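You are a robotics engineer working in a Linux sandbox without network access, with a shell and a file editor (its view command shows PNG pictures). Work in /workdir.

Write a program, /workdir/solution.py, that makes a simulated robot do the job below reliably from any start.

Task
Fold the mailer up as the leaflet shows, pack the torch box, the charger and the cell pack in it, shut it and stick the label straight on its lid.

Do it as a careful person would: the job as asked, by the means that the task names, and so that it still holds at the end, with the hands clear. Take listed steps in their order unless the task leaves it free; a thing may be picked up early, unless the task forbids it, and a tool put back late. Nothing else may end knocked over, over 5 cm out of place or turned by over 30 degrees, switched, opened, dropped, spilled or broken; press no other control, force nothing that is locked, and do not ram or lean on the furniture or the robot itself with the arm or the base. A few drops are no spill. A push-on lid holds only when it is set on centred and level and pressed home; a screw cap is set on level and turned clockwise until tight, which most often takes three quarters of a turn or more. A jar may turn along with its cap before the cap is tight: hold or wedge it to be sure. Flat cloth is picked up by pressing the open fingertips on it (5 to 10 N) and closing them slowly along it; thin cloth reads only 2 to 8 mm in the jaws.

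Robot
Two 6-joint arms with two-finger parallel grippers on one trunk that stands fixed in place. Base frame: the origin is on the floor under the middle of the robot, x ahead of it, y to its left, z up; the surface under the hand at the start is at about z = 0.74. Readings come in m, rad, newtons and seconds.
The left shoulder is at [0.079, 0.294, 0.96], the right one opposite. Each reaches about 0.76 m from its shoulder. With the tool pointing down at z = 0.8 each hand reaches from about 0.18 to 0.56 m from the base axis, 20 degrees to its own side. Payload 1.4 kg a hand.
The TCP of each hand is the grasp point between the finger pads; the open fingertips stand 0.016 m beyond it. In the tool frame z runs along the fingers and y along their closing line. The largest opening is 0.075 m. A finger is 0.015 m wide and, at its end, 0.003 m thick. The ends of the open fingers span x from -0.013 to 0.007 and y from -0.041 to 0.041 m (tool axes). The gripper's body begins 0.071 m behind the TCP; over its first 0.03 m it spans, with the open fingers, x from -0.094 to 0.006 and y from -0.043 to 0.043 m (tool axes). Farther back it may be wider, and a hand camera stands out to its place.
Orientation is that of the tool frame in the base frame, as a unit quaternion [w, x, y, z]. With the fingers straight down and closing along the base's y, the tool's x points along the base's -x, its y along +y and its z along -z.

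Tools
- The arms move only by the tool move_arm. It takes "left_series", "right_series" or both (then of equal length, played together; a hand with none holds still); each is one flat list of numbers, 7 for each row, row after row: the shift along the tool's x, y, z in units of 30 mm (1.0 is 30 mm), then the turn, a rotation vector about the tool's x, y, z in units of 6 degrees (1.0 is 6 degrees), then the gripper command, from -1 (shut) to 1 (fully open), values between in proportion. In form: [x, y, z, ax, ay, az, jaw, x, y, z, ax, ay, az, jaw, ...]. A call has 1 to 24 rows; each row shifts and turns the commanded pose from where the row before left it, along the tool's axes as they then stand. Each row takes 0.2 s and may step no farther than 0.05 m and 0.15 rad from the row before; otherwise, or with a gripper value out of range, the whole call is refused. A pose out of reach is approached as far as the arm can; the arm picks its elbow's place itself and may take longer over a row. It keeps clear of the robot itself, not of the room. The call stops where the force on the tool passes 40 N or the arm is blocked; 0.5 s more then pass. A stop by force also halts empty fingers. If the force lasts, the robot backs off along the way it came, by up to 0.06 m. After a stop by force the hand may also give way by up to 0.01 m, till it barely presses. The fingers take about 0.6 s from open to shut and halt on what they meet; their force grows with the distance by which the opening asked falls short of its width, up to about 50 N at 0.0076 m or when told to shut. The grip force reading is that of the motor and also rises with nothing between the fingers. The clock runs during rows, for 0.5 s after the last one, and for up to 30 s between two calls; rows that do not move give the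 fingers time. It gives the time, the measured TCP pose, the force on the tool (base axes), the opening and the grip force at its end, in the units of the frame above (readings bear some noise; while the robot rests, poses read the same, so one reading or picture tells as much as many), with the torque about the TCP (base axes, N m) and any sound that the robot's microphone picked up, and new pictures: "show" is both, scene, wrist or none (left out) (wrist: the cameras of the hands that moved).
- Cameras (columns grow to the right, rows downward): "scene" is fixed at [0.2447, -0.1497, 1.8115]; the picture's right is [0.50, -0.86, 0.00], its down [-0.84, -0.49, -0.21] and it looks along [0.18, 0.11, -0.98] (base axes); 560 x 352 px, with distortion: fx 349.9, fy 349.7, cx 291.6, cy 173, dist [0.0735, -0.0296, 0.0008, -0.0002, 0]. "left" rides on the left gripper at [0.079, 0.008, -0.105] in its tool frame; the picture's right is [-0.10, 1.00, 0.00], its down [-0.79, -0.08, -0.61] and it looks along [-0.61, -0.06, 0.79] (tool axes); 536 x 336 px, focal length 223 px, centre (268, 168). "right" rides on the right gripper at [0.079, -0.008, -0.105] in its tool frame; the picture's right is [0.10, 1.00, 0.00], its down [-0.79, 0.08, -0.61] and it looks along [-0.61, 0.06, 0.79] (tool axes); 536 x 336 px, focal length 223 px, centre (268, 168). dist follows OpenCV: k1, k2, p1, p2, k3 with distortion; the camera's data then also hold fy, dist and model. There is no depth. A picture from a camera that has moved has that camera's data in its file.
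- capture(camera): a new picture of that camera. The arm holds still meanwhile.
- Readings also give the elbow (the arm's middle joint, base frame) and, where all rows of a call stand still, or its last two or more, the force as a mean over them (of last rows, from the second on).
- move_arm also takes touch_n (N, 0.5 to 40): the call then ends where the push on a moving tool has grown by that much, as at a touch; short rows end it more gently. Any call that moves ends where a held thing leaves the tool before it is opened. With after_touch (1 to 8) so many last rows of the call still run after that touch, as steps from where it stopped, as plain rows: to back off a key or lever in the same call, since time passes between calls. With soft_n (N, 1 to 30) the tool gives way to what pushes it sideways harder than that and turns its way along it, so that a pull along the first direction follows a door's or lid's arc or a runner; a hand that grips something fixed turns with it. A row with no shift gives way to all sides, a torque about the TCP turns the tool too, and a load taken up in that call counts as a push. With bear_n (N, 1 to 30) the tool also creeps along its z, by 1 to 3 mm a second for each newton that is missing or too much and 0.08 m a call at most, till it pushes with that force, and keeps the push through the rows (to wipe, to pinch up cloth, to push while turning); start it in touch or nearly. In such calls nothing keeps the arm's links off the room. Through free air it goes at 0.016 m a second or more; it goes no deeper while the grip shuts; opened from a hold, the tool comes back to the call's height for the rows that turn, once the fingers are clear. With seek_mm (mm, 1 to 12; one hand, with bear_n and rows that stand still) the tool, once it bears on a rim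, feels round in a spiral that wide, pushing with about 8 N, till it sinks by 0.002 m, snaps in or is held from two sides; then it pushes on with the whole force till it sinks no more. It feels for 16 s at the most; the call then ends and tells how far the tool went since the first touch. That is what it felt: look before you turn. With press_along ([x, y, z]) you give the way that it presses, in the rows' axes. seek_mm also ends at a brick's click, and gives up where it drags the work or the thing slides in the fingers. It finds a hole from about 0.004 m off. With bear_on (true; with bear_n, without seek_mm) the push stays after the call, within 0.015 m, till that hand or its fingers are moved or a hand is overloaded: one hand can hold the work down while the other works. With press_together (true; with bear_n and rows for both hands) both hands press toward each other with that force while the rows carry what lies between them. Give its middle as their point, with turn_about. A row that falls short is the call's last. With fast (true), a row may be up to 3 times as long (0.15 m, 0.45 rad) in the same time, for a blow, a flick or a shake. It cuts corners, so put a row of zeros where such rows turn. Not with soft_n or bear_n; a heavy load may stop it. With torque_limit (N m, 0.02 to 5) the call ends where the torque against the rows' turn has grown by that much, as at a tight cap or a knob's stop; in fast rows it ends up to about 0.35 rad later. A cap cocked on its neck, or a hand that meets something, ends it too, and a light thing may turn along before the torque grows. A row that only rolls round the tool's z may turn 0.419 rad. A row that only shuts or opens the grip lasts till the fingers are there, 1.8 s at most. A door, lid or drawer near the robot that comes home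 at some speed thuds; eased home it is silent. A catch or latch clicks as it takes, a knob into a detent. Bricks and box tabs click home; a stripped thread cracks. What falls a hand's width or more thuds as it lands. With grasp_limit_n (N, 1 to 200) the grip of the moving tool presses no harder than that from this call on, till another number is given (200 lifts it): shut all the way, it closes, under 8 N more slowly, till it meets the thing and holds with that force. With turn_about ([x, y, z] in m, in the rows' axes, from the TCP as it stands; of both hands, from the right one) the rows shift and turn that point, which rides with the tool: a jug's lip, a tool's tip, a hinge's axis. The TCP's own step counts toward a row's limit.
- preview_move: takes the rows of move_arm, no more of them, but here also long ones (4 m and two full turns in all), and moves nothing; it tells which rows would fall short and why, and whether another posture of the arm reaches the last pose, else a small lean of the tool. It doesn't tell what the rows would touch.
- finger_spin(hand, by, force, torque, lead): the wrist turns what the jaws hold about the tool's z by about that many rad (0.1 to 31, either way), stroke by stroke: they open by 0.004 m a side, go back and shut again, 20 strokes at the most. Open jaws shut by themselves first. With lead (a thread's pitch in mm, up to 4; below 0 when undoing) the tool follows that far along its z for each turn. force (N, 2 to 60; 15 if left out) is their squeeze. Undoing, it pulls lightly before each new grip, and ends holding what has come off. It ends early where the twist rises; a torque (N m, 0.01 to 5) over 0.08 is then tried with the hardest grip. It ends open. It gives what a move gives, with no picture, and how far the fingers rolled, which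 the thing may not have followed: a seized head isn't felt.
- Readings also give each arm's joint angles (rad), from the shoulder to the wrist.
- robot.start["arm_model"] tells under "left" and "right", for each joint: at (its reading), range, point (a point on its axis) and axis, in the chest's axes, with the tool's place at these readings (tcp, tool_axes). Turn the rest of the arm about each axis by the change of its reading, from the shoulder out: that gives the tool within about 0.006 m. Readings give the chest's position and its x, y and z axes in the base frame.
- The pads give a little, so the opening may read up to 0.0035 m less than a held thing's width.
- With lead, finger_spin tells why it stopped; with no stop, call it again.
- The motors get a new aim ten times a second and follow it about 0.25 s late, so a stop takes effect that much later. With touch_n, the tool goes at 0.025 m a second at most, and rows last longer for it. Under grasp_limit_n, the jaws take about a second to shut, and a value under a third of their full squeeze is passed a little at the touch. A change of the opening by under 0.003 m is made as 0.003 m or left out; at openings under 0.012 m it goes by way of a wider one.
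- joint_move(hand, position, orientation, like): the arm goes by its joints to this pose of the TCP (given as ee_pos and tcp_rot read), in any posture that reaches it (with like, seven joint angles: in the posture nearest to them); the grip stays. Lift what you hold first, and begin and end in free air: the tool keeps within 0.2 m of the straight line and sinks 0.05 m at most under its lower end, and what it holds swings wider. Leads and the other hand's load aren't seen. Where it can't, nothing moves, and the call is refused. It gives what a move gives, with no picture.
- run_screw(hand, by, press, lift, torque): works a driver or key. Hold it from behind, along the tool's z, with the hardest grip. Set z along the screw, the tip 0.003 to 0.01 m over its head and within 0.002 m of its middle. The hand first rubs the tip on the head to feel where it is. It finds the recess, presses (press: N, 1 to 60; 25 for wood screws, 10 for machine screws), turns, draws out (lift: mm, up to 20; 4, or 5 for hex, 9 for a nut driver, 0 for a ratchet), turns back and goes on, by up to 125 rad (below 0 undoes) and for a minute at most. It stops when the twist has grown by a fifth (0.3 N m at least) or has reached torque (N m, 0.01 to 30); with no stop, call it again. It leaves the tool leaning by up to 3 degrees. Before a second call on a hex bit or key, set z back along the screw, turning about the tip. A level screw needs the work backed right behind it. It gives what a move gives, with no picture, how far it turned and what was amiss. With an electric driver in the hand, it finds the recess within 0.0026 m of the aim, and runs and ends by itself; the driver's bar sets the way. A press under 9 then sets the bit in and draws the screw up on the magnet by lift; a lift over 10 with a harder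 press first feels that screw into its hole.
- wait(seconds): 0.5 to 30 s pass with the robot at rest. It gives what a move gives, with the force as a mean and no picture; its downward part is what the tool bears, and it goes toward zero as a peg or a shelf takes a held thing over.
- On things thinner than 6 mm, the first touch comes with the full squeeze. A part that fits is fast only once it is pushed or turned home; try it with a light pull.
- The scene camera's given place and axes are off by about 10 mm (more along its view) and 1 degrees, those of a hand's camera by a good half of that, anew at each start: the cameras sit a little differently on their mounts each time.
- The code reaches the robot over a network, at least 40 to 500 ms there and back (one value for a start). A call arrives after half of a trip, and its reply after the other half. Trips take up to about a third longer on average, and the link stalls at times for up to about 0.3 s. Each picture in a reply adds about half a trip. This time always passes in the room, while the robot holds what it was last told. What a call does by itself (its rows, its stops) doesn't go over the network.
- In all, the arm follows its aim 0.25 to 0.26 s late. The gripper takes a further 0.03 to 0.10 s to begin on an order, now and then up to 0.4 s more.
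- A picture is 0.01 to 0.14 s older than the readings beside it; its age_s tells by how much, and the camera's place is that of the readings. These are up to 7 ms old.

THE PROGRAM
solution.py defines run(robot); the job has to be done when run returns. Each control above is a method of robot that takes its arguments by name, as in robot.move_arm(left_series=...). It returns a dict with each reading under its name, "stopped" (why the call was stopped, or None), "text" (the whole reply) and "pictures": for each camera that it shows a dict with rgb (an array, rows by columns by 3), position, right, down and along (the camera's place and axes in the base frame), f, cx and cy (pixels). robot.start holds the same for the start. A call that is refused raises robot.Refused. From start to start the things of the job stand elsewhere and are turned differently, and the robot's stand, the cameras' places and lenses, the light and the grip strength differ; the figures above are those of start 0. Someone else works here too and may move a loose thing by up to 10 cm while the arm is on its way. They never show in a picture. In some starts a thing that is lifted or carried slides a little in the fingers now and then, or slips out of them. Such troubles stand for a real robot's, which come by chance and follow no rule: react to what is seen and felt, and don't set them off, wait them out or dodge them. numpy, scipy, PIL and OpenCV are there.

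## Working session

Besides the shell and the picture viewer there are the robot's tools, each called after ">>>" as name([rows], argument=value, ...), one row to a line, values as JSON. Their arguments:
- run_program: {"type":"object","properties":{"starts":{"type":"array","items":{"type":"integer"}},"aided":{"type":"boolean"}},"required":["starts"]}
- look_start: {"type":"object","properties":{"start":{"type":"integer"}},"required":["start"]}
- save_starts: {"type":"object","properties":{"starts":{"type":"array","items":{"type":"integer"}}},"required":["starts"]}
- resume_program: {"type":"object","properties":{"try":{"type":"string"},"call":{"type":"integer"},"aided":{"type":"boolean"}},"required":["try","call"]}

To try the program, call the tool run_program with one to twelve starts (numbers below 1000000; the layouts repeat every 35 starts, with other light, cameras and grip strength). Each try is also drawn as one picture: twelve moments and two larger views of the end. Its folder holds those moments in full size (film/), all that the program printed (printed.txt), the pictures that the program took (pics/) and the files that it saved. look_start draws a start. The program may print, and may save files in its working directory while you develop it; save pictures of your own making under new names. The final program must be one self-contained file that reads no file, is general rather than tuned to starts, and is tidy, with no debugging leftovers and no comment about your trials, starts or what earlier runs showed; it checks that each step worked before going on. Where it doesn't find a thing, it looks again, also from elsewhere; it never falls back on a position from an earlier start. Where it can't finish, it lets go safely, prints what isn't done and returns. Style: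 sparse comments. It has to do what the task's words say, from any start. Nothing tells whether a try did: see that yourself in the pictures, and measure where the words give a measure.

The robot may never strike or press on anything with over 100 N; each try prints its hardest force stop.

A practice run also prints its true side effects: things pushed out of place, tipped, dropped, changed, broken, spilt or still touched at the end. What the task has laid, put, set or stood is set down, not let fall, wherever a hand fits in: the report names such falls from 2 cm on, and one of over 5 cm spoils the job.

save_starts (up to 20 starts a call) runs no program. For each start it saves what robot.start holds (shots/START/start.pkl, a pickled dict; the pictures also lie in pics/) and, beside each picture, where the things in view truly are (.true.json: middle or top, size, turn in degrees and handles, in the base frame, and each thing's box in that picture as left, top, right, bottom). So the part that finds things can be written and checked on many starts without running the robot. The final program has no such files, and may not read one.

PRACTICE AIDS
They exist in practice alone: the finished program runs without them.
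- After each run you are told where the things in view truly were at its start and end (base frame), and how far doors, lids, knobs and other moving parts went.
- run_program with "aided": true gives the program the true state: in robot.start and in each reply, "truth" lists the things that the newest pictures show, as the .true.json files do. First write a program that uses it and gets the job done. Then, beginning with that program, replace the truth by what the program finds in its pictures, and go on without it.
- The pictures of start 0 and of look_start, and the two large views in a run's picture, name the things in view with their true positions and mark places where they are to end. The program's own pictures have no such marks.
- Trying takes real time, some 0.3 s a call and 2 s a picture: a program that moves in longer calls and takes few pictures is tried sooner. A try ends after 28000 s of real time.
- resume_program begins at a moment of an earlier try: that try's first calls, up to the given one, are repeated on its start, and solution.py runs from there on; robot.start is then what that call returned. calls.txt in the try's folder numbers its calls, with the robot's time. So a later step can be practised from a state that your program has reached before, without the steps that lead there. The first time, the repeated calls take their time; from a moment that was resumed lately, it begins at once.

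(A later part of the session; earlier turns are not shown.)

```bash
cd /workdir && cat lib.py card.py
```

```text
import numpy as np
import cv2
from scipy.spatial.transform import Rotation as Rot
from scipy.optimize import least_squares, minimize

HANDS = L, R = 'left', 'right'
SIDE = {'left': 1, 'right': -1}
OTHER = {'left': 'right', 'right': 'left'}
TABLE = 0.74
TIP, PALM = np.array([0.003, 0, 0.016]), np.array([0.003, 0, -0.071])
DOWN = np.diag([-1., 1., -1.])
EX, EY, EZ = np.eye(3)
rad, deg = np.radians, np.degrees
norm = np.linalg.norm
cv2.setNumThreads(1)


def vec(*a):
    return np.array(a, float)


def unit(v):
    return np.asarray(v, float) / norm(v)


def rot(v):
    return cv2.Rodrigues(np.asarray(v, float))[0]


def rotvec(R):
    return Rot.from_matrix(R).as_rotvec()


def frame(p, R=np.eye(3)):
    T = np.eye(4)
    T[:3, :3], T[:3, 3] = R, p
    return T


def inv(T):
    return frame(-T[:3, :3].T @ T[:3, 3], T[:3, :3].T)


def apply(T, pts):
    return np.asarray(pts, float) @ T[:3, :3].T + T[:3, 3]


def blend(A, B, s):
    return frame(A[:3, 3] + s * (B[:3, 3] - A[:3, 3]), A[:3, :3] @ rot(s * rotvec(A[:3, :3].T @ B[:3, :3])))


def about(point, turn):
    R = rot(turn)
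    return frame(point - R @ point, R)


def twist(x):
    return frame(x[:3], rot(x[3:6]))


def flat(x, y, yaw, z=TABLE):
    return frame([x, y, z], rot(EZ * yaw))


def heading(T):
    return np.arctan2(T[1, 0], T[0, 0])


def spread(A, B):
    """How far a hand's corners lie apart in two poses."""
    corners = vec([0, 0, 0.016], [-0.09, 0, -0.08], [0.09, 0, -0.12])
    return norm(apply(A, corners) - apply(B, corners), axis=1).max()


def wrap(a):
    return (a + np.pi) % (2 * np.pi) - np.pi


def ori(back, lean_back=0, lean_side=0):
    """Fingers down with their slanted side toward `back`, then swung toward it and to its left (degrees)."""
    return rot(EZ * rad(back)) @ rot(EX * rad(lean_side)) @ rot(-EY * rad(lean_back)) @ DOWN


# Arm geometry; joints are (azimuth, shoulder, elbow, wrist pitch, wrist yaw, roll).
UPPER, FORE, FORE_TILT, WRIST = 0.264, np.hypot(0.245, 0.06), np.arctan2(0.06, 0.245), 0.074
HAND = vec(0.044, 0, 0.1663)
TOOL0 = vec([0, 0, 1], [0, 1, 0], [-1, 0, 0])
Q_LO = vec(-2.5, -1.535, 0.30, -1.535, -1.535, -2.059)
Q_HI = vec(2.5, 2.059, 3.054, 1.535, 1.535, 2.059)


def shoulder(hand):
    return vec(0.06, 0.3 * SIDE[hand], 0.96)


def links(hand, q):
    """Elbow, wrist pitch point, wrist centre and tool frame."""
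    A = rot(EZ * q[0])
    a = q[1] + q[2] - np.pi / 2
    elbow = shoulder(hand) + A @ vec(0.02 + UPPER * np.sin(q[1]), 0, UPPER * np.cos(q[1]))
    pitch = elbow + A @ vec(np.cos(a - FORE_TILT), 0, -np.sin(a - FORE_TILT)) * FORE
    R = A @ rot(EY * (a + q[3]))
    centre = pitch + R[:, 0] * WRIST
    R = R @ rot(EZ * q[4]) @ rot(EX * q[5]) @ TOOL0
    return elbow, pitch, centre, frame(centre + R @ HAND, R)


def fk(hand, q):
    return links(hand, q)[3]


def ik(hand, T):
    """Joint angles and their least margin to a limit (below 0: out of reach)."""
    R = T[:3, :3]
    w = T[:3, 3] - R @ HAND - shoulder(hand)
    az = np.arctan2(w[1], w[0])
    M = rot(-EZ * az) @ R @ TOOL0.T
    yaw = np.arcsin(np.clip(M[1, 0], -1, 1))
    pitch = np.arctan2(-M[2, 0], M[0, 0])
    roll = np.arctan2(-M[1, 2], M[1, 1])
    x = np.hypot(w[0], w[1]) - 0.02 - WRIST * np.cos(pitch)
    z = w[2] + WRIST * np.sin(pitch)
    d = np.hypot(x, z)
    c = (d * d - UPPER ** 2 - FORE ** 2) / (2 * UPPER * FORE)
    bend = np.arccos(np.clip(c, -1, 1))
    q1 = np.arctan2(x, z) - np.arctan2(FORE * np.sin(bend), UPPER + FORE * np.cos(bend))
    q2 = bend + FORE_TILT
    q = vec(az, q1, q2, wrap(pitch - (q1 + q2 - np.pi / 2)), yaw, roll)
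    margin = min((q - Q_LO).min(), (Q_HI - q).min())
    return q, min(margin, 6 * (UPPER + FORE - d))


def mounting(hand, flaws):
    return frame(flaws[6:9]) @ about(shoulder(hand), flaws[9:12])


def bent(hand, T, change):
    """The pose T with the joints changed."""
    q = ik(hand, T)[0]
    return fk(hand, q + change) @ inv(fk(hand, q)) @ T


STIFF = vec(80, 80, 80, 10, 10, 10)


def forcing(hand, T, force, point):
    """The command under which the soft arm rests at T while `point` (tool frame) pushes with `force`."""
    q = ik(hand, T)[0]
    J = np.array([apply(fk(hand, q + d), point) - apply(fk(hand, q), point) for d in np.eye(6) * 1e-4]) / 1e-4
    return bent(hand, T, J @ force / STIFF)


# Balls (x, y, z, radius) that fill the hand and a shut finger, in the tool frame, and the wrist, about its centre.
HAND_BALLS = vec([-10, 32, -82, 15], [-10, 0, -84, 15], [-10, -32, -82, 15], [-86, 33, -80, 13], [-86, 0, -82, 13],
                 [-86, -33, -80, 13], [-48, 0, -98, 33], [-44, 0, -135, 35], [90, 0, -127, 15], [56, 0, -104, 14]) / 1000
FINGER_BALLS = vec([4, 2, 13, 3], [-9, 2, 13, 3], [1, 4, 0, 5], [-22, 4, 0, 4], [0, 6, -16, 7], [-19, 6, -16, 6],
                   [-37, 5, -16, 5], [-3, 9, -35, 9], [-28, 8, -35, 8], [-52, 7, -35, 7], [-6, 12, -58, 12],
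                   [-38, 11, -58, 11], [-70, 10, -58, 10]) / 1000
WRIST_BALLS = vec([0, 0, 13, 33], [0, 0, 45, 33], [4, 0, 76, 32], [-22, 0, 72, 32], [-71, 0, 7, 49]) / 1000


def placed(T, balls):
    return np.c_[apply(T, balls[:, :3]), balls[:, 3]]


def body(hand, T, jaw=0):
    """The balls that fill an arm."""
    q = ik(hand, T)[0]
    elbow, pitch, centre, _ = links(hand, q)
    W = frame(centre, rot(EZ * q[0]) @ rot(EY * (q[1] + q[2] + q[3] - np.pi / 2)))
    finger = FINGER_BALLS + [0, jaw / 2, 0, 0]
    fore = [[*(pitch + s * (elbow - pitch)), 0.035] for s in (0.25, 0.5, 0.75, 1)]
    return np.vstack([placed(T, np.vstack([finger, finger * [1, -1, 1, 1], HAND_BALLS])), placed(W, WRIST_BALLS), fore])


def gap(a, b):
    return (norm(a[..., None, :3] - b[:, :3], axis=-1) - a[..., 3:] - b[:, 3]).min(axis=(-2, -1))


def trunk_gap(T):
    """Room left between a hand and the robot's platform."""
    body, camera = apply(T, [[-0.044, 0, -0.075], [0.079, 0, -0.105]])
    return min(max(body[0] - 0.225, body[2] - 0.97, abs(body[1]) - 0.49), max(camera[0] - 0.2, camera[2] - 0.86),
               *(norm(camera - shoulder(h)) - 0.115 for h in HANDS))


class Stuck(Exception):
    pass


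class Slipped(Exception):
    pass


class Rig:
    """Leads the hands by their true poses; `flaws` are the joints' offsets and the shift of each arm's foot."""

    def __init__(self, robot):
        self.robot, self.clicks, self.stopped = robot, 0, ''
        self.note(robot.start)
        self.flaws = {h: np.zeros(12) for h in HANDS}
        self.cmd = {h: self.pose(h) for h in HANDS}
        self.jaw = {h: self.width(h) for h in HANDS}

    def note(self, reply):
        self.last, self.pictures = reply, dict(reply.get('pictures') or {})
        self.clicks += sum(line.count('click') for line in reply['text'].splitlines() if 'heard' in line)
        return reply

    def wait(self, seconds):
        return self.note(self.robot.wait(seconds=seconds))

    def reading(self, hand):
        w, x, y, z = self.last[hand + '_tcp_rot']
        return frame(self.last[hand + '_ee_pos'], Rot.from_quat([x, y, z, w]).as_matrix())

    def truly(self, hand, T):
        return mounting(hand, self.flaws[hand]) @ bent(hand, T, self.flaws[hand][:6])

    def as_read(self, hand, T):
        return bent(hand, inv(mounting(hand, self.flaws[hand])) @ T, -self.flaws[hand][:6])

    def pose(self, hand):
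        return self.truly(hand, self.reading(hand))

    def reach(self, hand, T):
        T = self.as_read(hand, T)
        return min(trunk_gap(T), ik(hand, T)[1] / 5)

    def width(self, hand):
        return self.last[hand + '_width']

    def force(self, hand):
        return np.array(self.last[hand + '_ft_force'])

    def play(self, paths, tries=2, **options):
        """paths: hand -> equally long lists of (pose, opening)."""
        n = len(next(iter(paths.values())))
        size = int(np.ceil(n / np.ceil(n / 24)))
        pressing = {h: self.cmd[h] for h in HANDS if h not in paths and spread(self.cmd[h], self.pose(h)) > 0.015}
        for i in range(0, n, size):
            call = dict(options)
            for hand, path in paths.items():
                rows, T = [], self.as_read(hand, self.cmd[hand])
                for U, jaw in path[i:i + size]:
                    D = inv(T) @ self.as_read(hand, U)
                    shift, turn = D[:3, 3], rotvec(D[:3, :3])
                    step = np.r_[shift, turn] / max(1, norm(shift) / 0.049, norm(turn) / 0.149)
                    rows += [*(step[:3] / 0.03), *(deg(step[3:]) / 6), np.clip(jaw / 0.0375 - 1, -1, 1)]
                    T = T @ twist(step)
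                call[hand + '_series'] = [float(v) for v in rows]
                self.cmd[hand], self.jaw[hand] = U, jaw
            stopped = self.stopped = self.note(self.robot.move_arm(**call))['stopped'] or ''
            if stopped:
                self.cmd = {h: self.pose(h) for h in HANDS}
                if pressing:
                    self.move(**pressing)
                self.stopped = stopped
                break
            if 'short by' in self.last['text']:
                off = sum(np.array([spread(T, self.pose(h)) for T, _ in path[i:i + size]]) for h, path in paths.items())
                done = i + len(off) - int(np.argmin(off[::-1]))
                for hand, path in paths.items():
                    self.cmd[hand], self.jaw[hand] = path[done - 1]
                if done < n and tries:
                    self.play({h: path[done:] for h, path in paths.items()}, tries - 1, **options)
                break

    def move(self, step=0.03, turn=0.12, rest=0, left=None, right=None, **options):
        """Straight legs through waypoints, each a pose or (pose, opening); two hands keep in step."""
        ways = {h: w if isinstance(w, list) else [w] for h, w in (('left', left), ('right', right)) if w is not None}
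        now = {h: (self.cmd[h], self.jaw[h]) for h in ways}
        paths = {h: [] for h in ways}
        for k in range(max(map(len, ways.values()))):
            goal, n = {}, 1
            for h, w in ways.items():
                g = w[min(k, len(w) - 1)]
                goal[h] = g if isinstance(g, tuple) else (g, now[h][1])
                D = inv(now[h][0]) @ goal[h][0]
                n = max(n, int(np.ceil(max(norm(D[:3, 3]) / step, norm(rotvec(D[:3, :3])) / turn))))
            for h in ways:
                paths[h] += [(blend(now[h][0], goal[h][0], (i + 1) / n), goal[h][1]) for i in range(n)]
            now = goal
        for h in ways:
            paths[h] += [now[h]] * rest
        self.play(paths, **options)

    def go(self, hand, way, **options):
        self.move(**{hand: way}, **options)

    def insist(self, **move):
        """A move that is taken up again when it ends because card has shifted between the fingers."""
        for _ in range(3):
            self.move(**move)
            if 'held' not in self.stopped:
                return


# The mailer: panel -> (parent, hinge point, way out from the hinge, outline), flat, in mm; u is right, v toward the lid.
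def box(u0, u1, v0, v1):
    return [(u0, v0), (u1, v0), (u1, v1), (u0, v1)]


def blank():
    panels = {'floor': (None, (0, 61.5), (0, -1), box(-98.3, 98.3, -61.5, 61.5)),
              'F': ('floor', (0, -61.5), (0, -1), box(-95, 95, -123.5, -61.5)),
              'B': ('floor', (0, 61.5), (0, 1), box(-95, 95, 61.5, 124.2)),
              'lid': ('B', (0, 124.2), (0, 1), box(-87, 87, 124.2, 244)),
              'tuck': ('lid', (0, 244), (0, 1), [(82, 244), (82, 283), (76, 295), (64, 302),
                                                 (-64, 302), (-76, 295), (-82, 283), (-82, 244)])}
    ear = vec([95, 65], [148, 65], [151, 68], [151, 107], [127, 120.5], [95, 123])
    wing = vec([87, 127], [100, 131], [112, 140], [125, 156], [140, 179], [140, 221], [87, 239])
    for s, n in ((-1, 'L'), (1, 'R')):
        for name, parent, outline in ((n + 'o', 'floor', box(98.3, 161.4, -62.5, 62.5)),
                                      (n + 't', n + 'o', box(161.4, 168.1, -60, 60)),
                                      (n + 'i', n + 't', [(168.1, -59), (228.5, -56.5), (228.5, 56.5), (168.1, 59)]),
                                      (f'e{n}B', 'B', ear), (f'e{n}F', 'F', ear * [1, -1]), ('w' + n, 'lid', wing)):
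            outline = np.array(outline, float)
            panels[name] = (parent, (s * outline[0, 0], 0), (s, 0), outline * [s, 1])
    return {k: (p, vec(*h, 1.5) / 1000, np.cross(vec(*d, 0), EZ), np.c_[o, np.full(len(o), 1.5)] / 1000)
            for k, (p, h, d, o) in panels.items()}


PANELS = blank()
NAMES = list(PANELS)


def fold(angles):
    """Each panel's motion from the flat blank, for hinge angles in degrees."""
    out = {None: np.eye(4)}
    for name, (parent, point, axis, _) in PANELS.items():
        out[name] = out[parent] @ about(point, axis * rad(angles.get(name, 0)))
    del out[None]
    return out


def frames(M, angles):
    return M @ np.array(list(fold(angles).values()))


CORNERS = np.array([o[np.linspace(0, len(o) - 0.01, 8).astype(int)] for *_, o in PANELS.values()])
OUTLINES = CORNERS[..., :2]


def card_gap(balls, M, angles):
    """The room between each ball and each panel."""
    back = np.linalg.inv(frames(M, angles))
    p = np.einsum('kij,...j->...ki', back[:, :3, :3], balls[..., :3]) + back[:, :3, 3]
    edge = np.roll(OUTLINES, -1, 1) - OUTLINES
    d = p[..., None, :2] - OUTLINES
    along = np.clip((d * edge).sum(-1) / ((edge * edge).sum(-1) + 1e-12), 0, 1)
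    side = edge[..., 0] * d[..., 1] - edge[..., 1] * d[..., 0]
    outside = (side > 0).any(-1) & (side < 0).any(-1)
    beside = norm(d - along[..., None] * edge, axis=-1).min(-1) * outside
    return np.hypot(beside, p[..., 2] - 0.0015) - 0.0015 - balls[..., 3:]


def block_gap(balls, P, size):
    """The room between each ball and a block that stands at P."""
    p = np.abs(apply(inv(P), balls[..., :3]) - EZ * size[2] / 2) - np.array(size) / 2
    return norm(np.maximum(p, 0), axis=-1) + np.minimum(p[..., :2].max(-1), 0) * (p[..., 2] < 0) - balls[..., 3]
```

```bash
cd /workdir && cat see.py world.py
```

```text
SLOTS = [np.array(box(87.5, 93, 19, 45)) * [a, b] / 1000 for a in (-1, 1) for b in (-1, 1)]


def rim(spacing=0.007):
    """Points along the panels' edges: place, way out, panel, and whether they border a slot."""
    out = []
    loops = [(k, PANELS[name][3][:, :2], 1) for k, name in enumerate(NAMES)] + [(0, slot, -1) for slot in SLOTS]
    for k, loop, sign in loops:
        for a, b in zip(loop, np.roll(loop, -1, 0)):
            n, normal = int(norm(b - a) / spacing), unit([b[1] - a[1], a[0] - b[0], 0])
            normal *= sign * np.sign(normal[:2] @ (a - loop.mean(0)))
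            out += [[*(a + (b - a) * (i + 0.5) / n), 0.0015, *normal, k, sign < 0] for i in range(n)]
    out = np.array(out)
    return out[:, :3], out[:, 3:6], out[:, 6].astype(int), out[:, 7] > 0


def lineage(name):
    return [name] + lineage(PANELS[name][0]) if name else []


RIM, RIM_OUT, RIM_PANEL, RIM_SLOT = rim()
CARRIES = np.array([[hinge in lineage(name) for hinge in NAMES] for name in NAMES])
WINDING = np.sign(np.cross(CORNERS, np.roll(CORNERS, -1, 1))[..., 2].sum(1))
HINGE_POINTS, HINGE_AXES = (np.array([panel[k] for panel in PANELS.values()]) for k in (1, 2))


def turned(F, v):
    return np.einsum('nij,nj->ni', F[:, :3, :3], v)


def strike(G, rays, which=slice(None)):
    """The depth at which each ray meets each panel; G holds the panels' frames as the camera sees them."""
    G = G[which]
    V = CORNERS[which] @ G[:, :3, :3].transpose(0, 2, 1) + G[:, None, :3, 3]
    height = (V[:, 0] * G[:, :3, 2]).sum(1)
    sides = np.cross(V, np.roll(V, -1, 1)) * (np.sign(height) * WINDING[which])[:, None, None]
    inside = (np.float32(sides.reshape(-1, 3)) @ rays.T).reshape(len(G), 8, -1).min(1) >= 0
    return np.where(inside, np.float32(height[:, None]) / (np.float32(G[:, :3, 2]) @ rays.T + 1e-9), np.inf)


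def colour_cast(picture):
    """log(red / blue) of grey things."""
    rgb = cv2.GaussianBlur(np.float32(picture['rgb']) + 1, (0, 0), 1.5)
    hue = np.log(rgb[..., 0] / rgb[..., 2])[rgb.mean(2) > 70]
    low = np.percentile(hue, 15)
    return np.median(hue[(hue > low - 0.1) & (hue < low + 0.17)])


def pose_of(picture):
    U, _, V = np.linalg.svd(np.c_[picture['right'], picture['down'], picture['along']])
    return frame(picture['position'], U @ V)


class Shot:
    """A picture whose camera stands at T; `arms` are balls that may hide things in it."""

    def __init__(self, picture, T, cast, arms=()):
        self.T, self.rgb, self.cast, self.far = T, np.float32(picture['rgb']) + 1, cast, T[2, 3] > 1.4
        self.f, self.centre = vec(picture['f'], picture.get('fy', picture['f'])), vec(picture['cx'], picture['cy']) - 0.5
        self.dist = vec(*picture.get('dist', [0] * 5))
        self.soft = cv2.GaussianBlur(self.rgb, (0, 0), 0.8)
        self.light = self.rgb.mean(2)
        self.tan = self.rgb[..., 0] - self.rgb[..., 2] * np.float32(np.exp(cast))
        self.hue = np.log(self.soft[..., 0] / self.soft[..., 2]) - np.float32(cast)
        self.card = np.float32((self.hue > 0.22) & (self.hue < 0.8) & (self.light > 20))
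        self.arms = np.zeros(self.light.shape, np.uint8)
        for ball in arms:
            c = apply(inv(T), ball[:3])
            if c[2] > 2.2 * ball[3] and norm(c[:2]) < 1.6 * c[2]:
                cv2.circle(self.arms, tuple(int(v) for v in self.pixel(c)), int(self.f[0] * (ball[3] + 0.003) / c[2]) + 1, 1, -1)
        dark = np.uint8(self.soft.mean(2) < 0.55 * np.percentile(self.light, 60)) * (self.card == 0)
        self.hidden = np.float32(cv2.morphologyEx(dark, cv2.MORPH_OPEN, np.ones((5, 5))) | self.arms) * (1 - self.card)

    def pixel(self, c):
        x = c[..., :2] / np.maximum(c[..., 2:], 0.005)
        k1, k2, p1, p2, _ = self.dist
        r, a, b = np.minimum((x * x).sum(-1, keepdims=True), 2), x[..., :1], x[..., 1:]
        skew = np.concatenate([2 * p1 * a * b + p2 * (r + 2 * a * a), p1 * (r + 2 * b * b) + 2 * p2 * a * b], -1)
        return (x * (1 + k1 * r + k2 * r * r) + skew) * self.f + self.centre

    def project(self, X):
        return self.pixel(apply(inv(self.T), X))

    def rays(self, px):
        K = vec([self.f[0], 0, self.centre[0]], [0, self.f[1], self.centre[1]], [0, 0, 1])
        x = cv2.undistortPoints(np.reshape(px, (-1, 1, 2)).astype(float), K, self.dist)[:, 0]
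        return np.float32(np.c_[x, np.ones(len(x))])

    def ground(self, px, z):
        """Where pixels meet the level z."""
        d = self.rays(px) @ self.T[:3, :3].T
        return self.T[:3, 3] + d * ((z - self.T[2, 3]) / np.minimum(d[:, 2:], -0.02))

    def sample(self, image, px, outside=np.nan):
        px = np.float32(px).reshape(len(px), -1, 2)
        return cv2.remap(np.float32(image), px, None, cv2.INTER_LINEAR, borderValue=outside)

    def grid(self, F):
        """Rays round the mailer: whether each shows card (1), something else (-1) or an arm (0), and how bright."""
        size = np.array(self.light.shape[::-1])
        px = np.clip(self.project(np.vstack([apply(T, c) for T, c in zip(F, CORNERS)])), 0, size - 1)
        low, high = px.min(0), px.max(0)
        low, high = np.maximum(low - 0.3 * (high - low) - 10, 0), np.minimum(high + 0.3 * (high - low) + 10, size - 1)
        step = max(2, int(np.sqrt(np.prod(high - low) / 4500)))
        px = np.mgrid[int(low[0]):int(high[0]):step, int(low[1]):int(high[1]):step].reshape(2, -1)
        vote = cv2.blur(2 * self.card - 1 + self.hidden, (step, step))[px[1], px[0]]
        keep = (np.abs(vote) > 0.05) | (np.arange(len(vote)) == 0)
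        return self.rays(px.T[keep]), vote[keep], np.log(cv2.blur(self.light, (step, step))[px[1], px[0]][keep])

    def edges(self, G):
        """The rim points in view: panel, place, pixel, normal in the picture, and whether no card lies behind."""
        P = G[RIM_PANEL]
        X, out, up = turned(P, RIM) + P[:, :3, 3], turned(P, RIM_OUT), P[:, :3, 2]
        facing = -(up * X).sum(1) / norm(X, axis=1)
        X = X + up * (0.0015 * np.sign(facing) * np.where((out * X).sum(1) < 0, 0.5, 1))[:, None]
        px, size = self.pixel(X), np.array(self.light.shape[::-1])
        i = np.flatnonzero((np.abs(facing) > 0.12) & (X[:, 2] > 0.03) & (px > 4).all(1) & (px < size - 5).all(1))
        if not len(i):
            return i, X[i], px[i], px[i], i > 0
        X, out, up, px, panel = X[i], out[i], up[i], px[i], RIM_PANEL[i]
        along = self.pixel(X + 0.001 * np.cross(up, out)) - px
        normal = along[:, ::-1] * [1, -1] / norm(along, axis=1, keepdims=True)
        normal *= np.sign((normal * (self.pixel(X + 0.001 * out) - px)).sum(1, keepdims=True))
        inner, outer = (strike(G, self.rays(px + normal * s)) for s in (-2, 3))
        free = np.isinf(outer.min(0)) | RIM_SLOT[i]
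        behind = G[outer.argmin(0)]
        apart = np.abs(((X - behind[:, :3, 3]) * behind[:, :3, 2]).sum(1) - 0.0015) > 0.008
        creased = np.abs((behind[:, :3, 2] * up).sum(1)) < 0.9
        keep = (inner.argmin(0) == panel) & np.isfinite(inner.min(0)) & (free | (apart | creased) & (outer.min(0) > X[:, 2] - 0.008))
        return panel[keep], X[keep], px[keep], normal[keep], free[keep]

    def seek(self, px, normal, free, span):
        """How far along its normal each edge lies in the picture, and how much to trust that."""
        s = np.arange(-span - 5, span + 5.1, 0.5)
        line = px[:, None] + s[:, None] * normal[:, None]
        beside = normal[:, None, ::-1] * [1, -1]
        tan, light = (sum(self.sample(image, line + k * beside) for k in (-1, 0, 1)) / 3 for image in (self.tan, self.light))
        card, clear = self.sample(self.card, line, 0), 1 - self.sample(self.hidden, line, 1)

        def at(a, k):
            return a[:, 10 + k:a.shape[1] - 10 + k]
        outline = (at(tan, -3) - at(tan, 3)) / (0.38 * at(light, -6)) * at(card, -5) * at(clear, 6) * at(clear, 10)
        outline *= at(tan, 5) < 0.6 * at(tan, -5)
        shade = 2 * np.abs(np.log(at(light, -3) / at(light, 3))) * at(card, -6) * at(card, 8)
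        strength = np.nan_to_num(np.where(free[:, None], outline, shade))
        peak = (strength[:, 1:-1] >= strength[:, :-2]) & (strength[:, 1:-1] >= strength[:, 2:])
        score = np.minimum(strength[:, 1:-1], 0.6) * peak * np.exp(-0.7 * (s[11:-11] / span) ** 2)
        j, n = score.argmax(1) + 1, np.arange(len(px))
        a, b, c = strength[n, j - 1], strength[n, j], strength[n, j + 1]
        trust = np.where(free, b > 0.4, 0.3 * (b > 0.22)) * (score.max(1) > 0)
        return s[j + 10] + 0.25 * (a - c) / np.minimum(a - 2 * b + c, -1e-6), trust


class Fit:
    """Fits the mailer to pictures. Unknowns: its shift and turn, each hinge (rad), and each camera's twist."""
    SIZE = 3 + len(NAMES)

    def __init__(self, shots, M, angles, doubt):
        self.shots, self.M0, self.doubt = shots, M, doubt
        self.angles0 = np.array([angles.get(name, 0) for name in NAMES])
        self.x = np.zeros(len(doubt))
        self.grids = [shot.grid(frames(M, angles)) for shot in shots]

    def mailer(self, x=None):
        x = self.x if x is None else x
        return self.M0 @ flat(*x[:3], 0), dict(zip(NAMES, self.angles0 + deg(x[3:self.SIZE])))

    def views(self, x):
        F = frames(*self.mailer(x))
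        return [inv(shot.T @ twist(t)) @ F for shot, t in zip(self.shots, x[self.SIZE:].reshape(-1, 6))]

    def likeness(self, depths):
        """Card is to be covered, and each panel evenly lit."""
        total = 0
        for depth, (_, vote, light) in zip(depths, self.grids):
            hit = np.isfinite(depth.min(0))
            on = hit & (vote > 0.7)
            panel, light = depth[:, on].argmin(0), light[on]
            mean = np.bincount(panel, light, len(NAMES)) / np.maximum(np.bincount(panel, None, len(NAMES)), 1)
            total += vote[hit].sum() - 0.6 * np.minimum((light - mean[panel]) ** 2 / 0.09, 1).sum()
        return total

    def scan(self, k, scale):
        """Tries one unknown over its range."""
        moved = CARRIES[:, k - 3] if 3 <= k < self.SIZE else slice(None)
        depths = [strike(G, grid[0]) for G, grid in zip(self.views(self.x), self.grids)]
        best = (-np.inf, 0)
        for value in self.x[k] + np.linspace(-2.4, 2.4, 13) * scale * self.doubt[k]:
            x = np.where(np.arange(len(self.x)) == k, value, self.x)
            for depth, G, grid in zip(depths, self.views(x), self.grids):
                depth[moved] = strike(G, grid[0], moved)
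            best = max(best, (self.likeness(depths) - 2 * (value / self.doubt[k]) ** 2, value))
        self.x[k] = best[1]

    def refine(self, span):
        """One Gauss-Newton round on the edges found within `span` pixels."""
        rows, offsets, trusts, self.support = [], [], [], []
        for n, (shot, G) in enumerate(zip(self.shots, self.views(self.x))):
            panel, X, px, normal, free = shot.edges(G)
            if not len(panel):
                continue
            offset, trust = shot.seek(px, normal, free, span)
            slope = np.stack([((shot.pixel(X + 1e-4 * e) - px) * normal).sum(1) for e in np.eye(3)], 1) / 1e-4
            moment = np.cross(X, slope)
            M = inv(shot.T @ twist(self.x[self.SIZE + 6 * n:])) @ self.mailer()[0]
            axes = np.vstack([M[:3, 2], turned(G, HINGE_AXES)])
            points = np.vstack([M[:3, 3], turned(G, HINGE_POINTS) + G[:, :3, 3]])
            J = np.zeros((len(X), len(self.x)))
            J[:, :2] = slope @ M[:3, :2]
            J[:, 2:self.SIZE] = moment @ axes.T + slope @ np.cross(points, axes).T
            J[:, 3:self.SIZE] *= CARRIES[panel]
            J[:, self.SIZE + 6 * n:][:, :6] = -np.c_[slope, moment]
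            rows.append(J), offsets.append(offset), trusts.append(trust)
            self.support.append(((trust == 1) & (np.abs(offset) < 1.5))[free & (shot.sample(shot.hidden, px + 4 * normal)[:, 0] < 0.1)])
        prior = np.diag(np.maximum(self.doubt, 1e-6) ** -2.)
        self.H, step = 0 * prior, np.zeros(len(self.x))
        if rows:
            J, offset, trust = np.vstack(rows), np.concatenate(offsets), np.concatenate(trusts)
            for width in np.geomspace(span / 2, max(0.5, span / 5), 6):
                weight = 0.25 * trust / (1 + ((offset - J @ step) / width) ** 2) ** 2 / width ** 2
                self.H = J.T @ (J * weight[:, None])
                step = np.linalg.solve(self.H + prior, J.T @ (weight * offset) - prior @ self.x)
        self.x += step
        self.error = np.sqrt(np.diag(np.linalg.inv(self.H + prior)))

    def solve(self):
        coarse = np.r_[0.003, 0.003, 0.02, [0.08] * len(NAMES), ([0.1] * 3 + [0.03] * 3) * len(self.shots)]
        for scale in (1, 0.5, 0.25):
            for k in np.flatnonzero(self.doubt * scale > coarse / 2):
                self.scan(k, scale)
        for span in (12, 8, 5, 3, 3):
            self.refine(span)
        support = np.concatenate(self.support + [np.zeros(1)])
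        self.found, self.quality = support.sum(), support.mean()
        return self


def slab(width, length, *heights):
    return [(a * width / 2000, b * length / 2000, z / 1000) for a in (-1, 1) for b in (-1, 1) for z in heights]


SHAPE = {'torch box': vec(*slab(40, 72, 0, 26)), 'cell pack': vec(*slab(36, 52, 0, 24)),
         'charger': vec(*slab(32, 80, 9), *slab(26, 78, 22)), 'label': vec(*slab(95, 95, 0))}
WAYS = np.c_[np.cos(np.arange(24) * np.pi / 12), np.sin(np.arange(24) * np.pi / 12)]


def colour_mask(shot, name):
    if name == 'torch box':
        return (shot.hue < -0.25) & (shot.light > 25)
    if name == 'cell pack':
        blue = np.where((shot.hue > 0.45) & (shot.light > 25), shot.soft[..., 2] * np.exp(shot.cast / 2) / shot.soft[..., 1], 1)
        _, labels = cv2.connectedComponents(np.uint8(blue < (0.57 if shot.far else 0.68)))
        return np.isin(labels, labels[blue < 0.55]) & (labels > 0)
    light = np.where(shot.hidden > 0, np.median(shot.light[shot.hidden == 0]), shot.light)
    small = np.uint8(np.minimum(cv2.resize(light, None, fx=0.25, fy=0.25, interpolation=cv2.INTER_AREA), 255))
    ground = cv2.resize(cv2.medianBlur(small, 21 if shot.far else 45), light.shape[::-1])
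    return (shot.light > (1.17 if name == 'charger' else 1.23) * ground) & (np.abs(shot.hue) < 0.2) & (shot.arms == 0)


def patches(mask, reach):
    """The pixels of each group of marks; single specks are left out."""
    _, labels, stats, _ = cv2.connectedComponentsWithStats(np.uint8(mask))
    mask = mask & (stats[labels, cv2.CC_STAT_AREA] > 3)
    _, labels, stats, _ = cv2.connectedComponentsWithStats(cv2.dilate(np.uint8(mask), np.ones((reach, reach))))
    return [np.argwhere((labels == k) & mask)[:, ::-1] for k in np.flatnonzero(stats[:, cv2.CC_STAT_AREA] > 50)[1:]]


def sightings(shot, name, level, far_end):
    """Each patch that may be the thing, standing at `level`: its misfit (m) and place, best first."""
    shape, found, (rows, columns) = SHAPE[name], [], shot.light.shape
    top = shape[shape[:, 2] == shape[:, 2].max()]
    ahead = shot.ground(np.mgrid[1:rows:2, 1:columns:2][::-1].reshape(2, -1).T, level)[:, 0]
    beyond = cv2.resize(np.uint8(ahead > far_end).reshape(rows // 2, -1), (columns, rows)) * (name in ('charger', 'label'))
    for patch in patches(colour_mask(shot, name) & (beyond == 0), 2 if shot.far or name == 'label' else 5):
        px = np.float32(cv2.convexHull(np.int32(patch))[:, 0])
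        (x, y), sides, _ = cv2.minAreaRect(np.float32(shot.ground(px, level + shape[:, 2].mean())[:, :2]))
        if not (0.6 < max(sides) / np.ptp(shape[:, 1]) < 2.2 and min(sides) > 0.5 * np.ptp(shape[:, 0]) and 0.15 < x < far_end and abs(y) < 0.66):
            continue
        extent = px @ WAYS.T
        ends = px[extent.argmax(0)]
        clear = shot.sample(shot.arms | beyond, ends + 3 * WAYS, 1)[:, 0] < 0.5
        if clear.sum() < 13:
            continue

        def misfit(p):
            off, lit = ((shot.project(apply(flat(*p[:3], level), s)) @ WAYS.T).max(0) + p[3] - extent.max(0) for s in (shape, top))
            if name == 'charger':
                off = 0.15 * off + 0.85 * np.clip(0, lit, off)
            return np.r_[np.where(clear, off, np.minimum(off, 0)), 1.5 * (p[3] + 0.4)]
        best = min((least_squares(misfit, [x, y, yaw, 0], x_scale=[0.001, 0.001, 0.03, 1], loss='soft_l1', max_nfev=15)
                    for yaw in (0, 1, 2)), key=lambda o: o.cost)
        P = flat(*best.x[:3], level)
        found.append((np.sqrt(np.mean(best.fun ** 2)) * apply(inv(shot.T), P[:3, 3])[2] / shot.f[0], P))
    return sorted(found, key=lambda f: f[0])


SIZE = {'torch box': (0.04, 0.072, 0.026), 'charger': (0.032, 0.08, 0.022), 'cell pack': (0.036, 0.052, 0.024),
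        'feeder': (0.12, 0.142, 0.078), 'leaflet': (0.4, 2, 0.3)}
ITEMS = ('torch box', 'charger', 'cell pack')


def aside(hand, z=0.95):
    return frame([0.31, 0.36 * SIDE[hand], z], DOWN)


class Room(Rig):
    """Knows where things are, and leads the arms round them."""

    def __init__(self, robot):
        super().__init__(robot)
        self.M, self.angle, self.things, self.level, self.wall = None, {}, {}, TABLE + 0.085, -0.5
        self.load, self.girth = {h: np.zeros((0, 4)) for h in HANDS}, {h: 0 for h in HANDS}

    def arm(self, hand, T, jaw):
        return np.vstack([placed(T, self.load[hand]), body(hand, T, jaw)])

    def room(self, hand, poses, jaw):
        """For each pose, the least room between the arm and anything else."""
        balls = np.array([self.arm(hand, T, jaw) for T in poses])
        mate = OTHER[hand]
        gaps = [gap(balls, self.arm(mate, self.pose(mate), self.jaw[mate])), *((balls[..., 1:3] - balls[..., 3:]).min(1) - [self.wall, self.level]).T]
        if self.M is not None:
            gaps.append(card_gap(balls[:, :-3], self.M, self.angle).min(axis=(1, 2)))
        gaps += [block_gap(balls, P, SIZE[name]).min(-1) for name, P in self.things.items()]
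        return np.min(gaps, axis=0)

    def route(self, hand, goal, jaw, margin):
        """By how much the best way to the goal misses the margin, and its poses."""
        start = self.cmd[hand]
        ends = self.room(hand, [start, goal], jaw)
        slack = min(0.004, self.reach(hand, goal), self.reach(hand, start))

        def lay(stops):
            q = [ik(hand, T)[0] for T in stops]
            path = []
            for a, b, T in zip(q, q[1:], stops[1:]):
                n = int(np.abs(b - a).max() / 0.09) + 1
                path += [fk(hand, a + (b - a) * i / n) for i in range(1, n)] + [T]
            return path

        def shortfall(path):
            away = np.array([[spread(T, E) for T in path] for E in (start, goal)])
            need = np.minimum(margin, (ends[:, None] + 0.2 * away).min(0) - 0.003)
            return max(0, (need - self.room(hand, path, jaw)).max(), 3 * (slack - min(self.reach(hand, T) for T in path)))

        def steps_off(E, room):
            lifts = [vec(-x, y * SIDE[hand], z) for x in (0, 0.05) for y in (0, 0.08, 0.16) for z in (0, 0.05, 0.11)][1:]
            offers = [frame(d) @ E for d in lifts] + [E @ frame(-EZ * 0.07)]
            return [[]] + [[T] for T in offers if self.reach(hand, T) > 0.005 and self.room(hand, [T], jaw)[0] > min(margin, room + 0.008)]

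        direct = lay([start, goal])
        best = (shortfall(direct), direct)
        if best[0] > 0:
            leave, come = steps_off(start, ends[0]), steps_off(goal, ends[1])
            between = [[], [aside(hand, 0.88)], [aside(hand, 0.96)]]
            ways = [[start, *a, *m, *b, goal] for a in leave for b in come for m in between]
            q = {id(T): ik(hand, T)[0] for way in leave + come + between + [[start, goal]] for T in way}
            ways.sort(key=lambda way: sum(norm((q[id(a)] - q[id(b)]) * [2, 2, 2, 1, 1, 0.5]) for a, b in zip(way, way[1:])))
            for way in ways[1:10] + ways[10::max(1, len(ways) // 50)]:
                path = lay(way)
                best = min(best, (shortfall(path), path), key=lambda b: b[0])
                if best[0] == 0:
                    break
        return best

    def check_load(self, hand):
        if self.girth[hand] and self.width(hand) < self.girth[hand] - 0.012:
            raise Slipped

    def travel_both(self, left, right):
        """Each is a pose and an opening."""
        if gap(body(L, *left), body(R, self.pose(R))) < 0.07:
            self.travel(R, aside(R), exact=False)
        self.travel(L, *left)
        self.travel(R, *right)

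    def travel(self, hand, goal, jaw=None, exact=True):
        """Through free air to the goal; there the command is matched to the pose again."""
        jaw = self.jaw[hand] if jaw is None else jaw
        for margin in (0.025, 0.045, 0.07):
            miss, path = self.route(hand, goal, max(jaw, self.jaw[hand]), margin)
            if miss > 0.002: self.say('ROUTE', hand, miss)  #d
            self.go(hand, [(T, jaw) for T in path], step=0.04, turn=0.14, rest=1, tries=1)
            self.check_load(hand)
            if not self.stopped and spread(self.pose(hand), goal) < 0.04:
                break
            self.cmd[hand] = self.pose(hand)
        else:
            raise Stuck(f'the {hand} arm cannot get through')
        if exact and spread(self.pose(hand), goal) > 0.002:
            self.cmd[hand] = self.pose(hand)
            self.go(hand, goal, step=0.01, rest=1)
```

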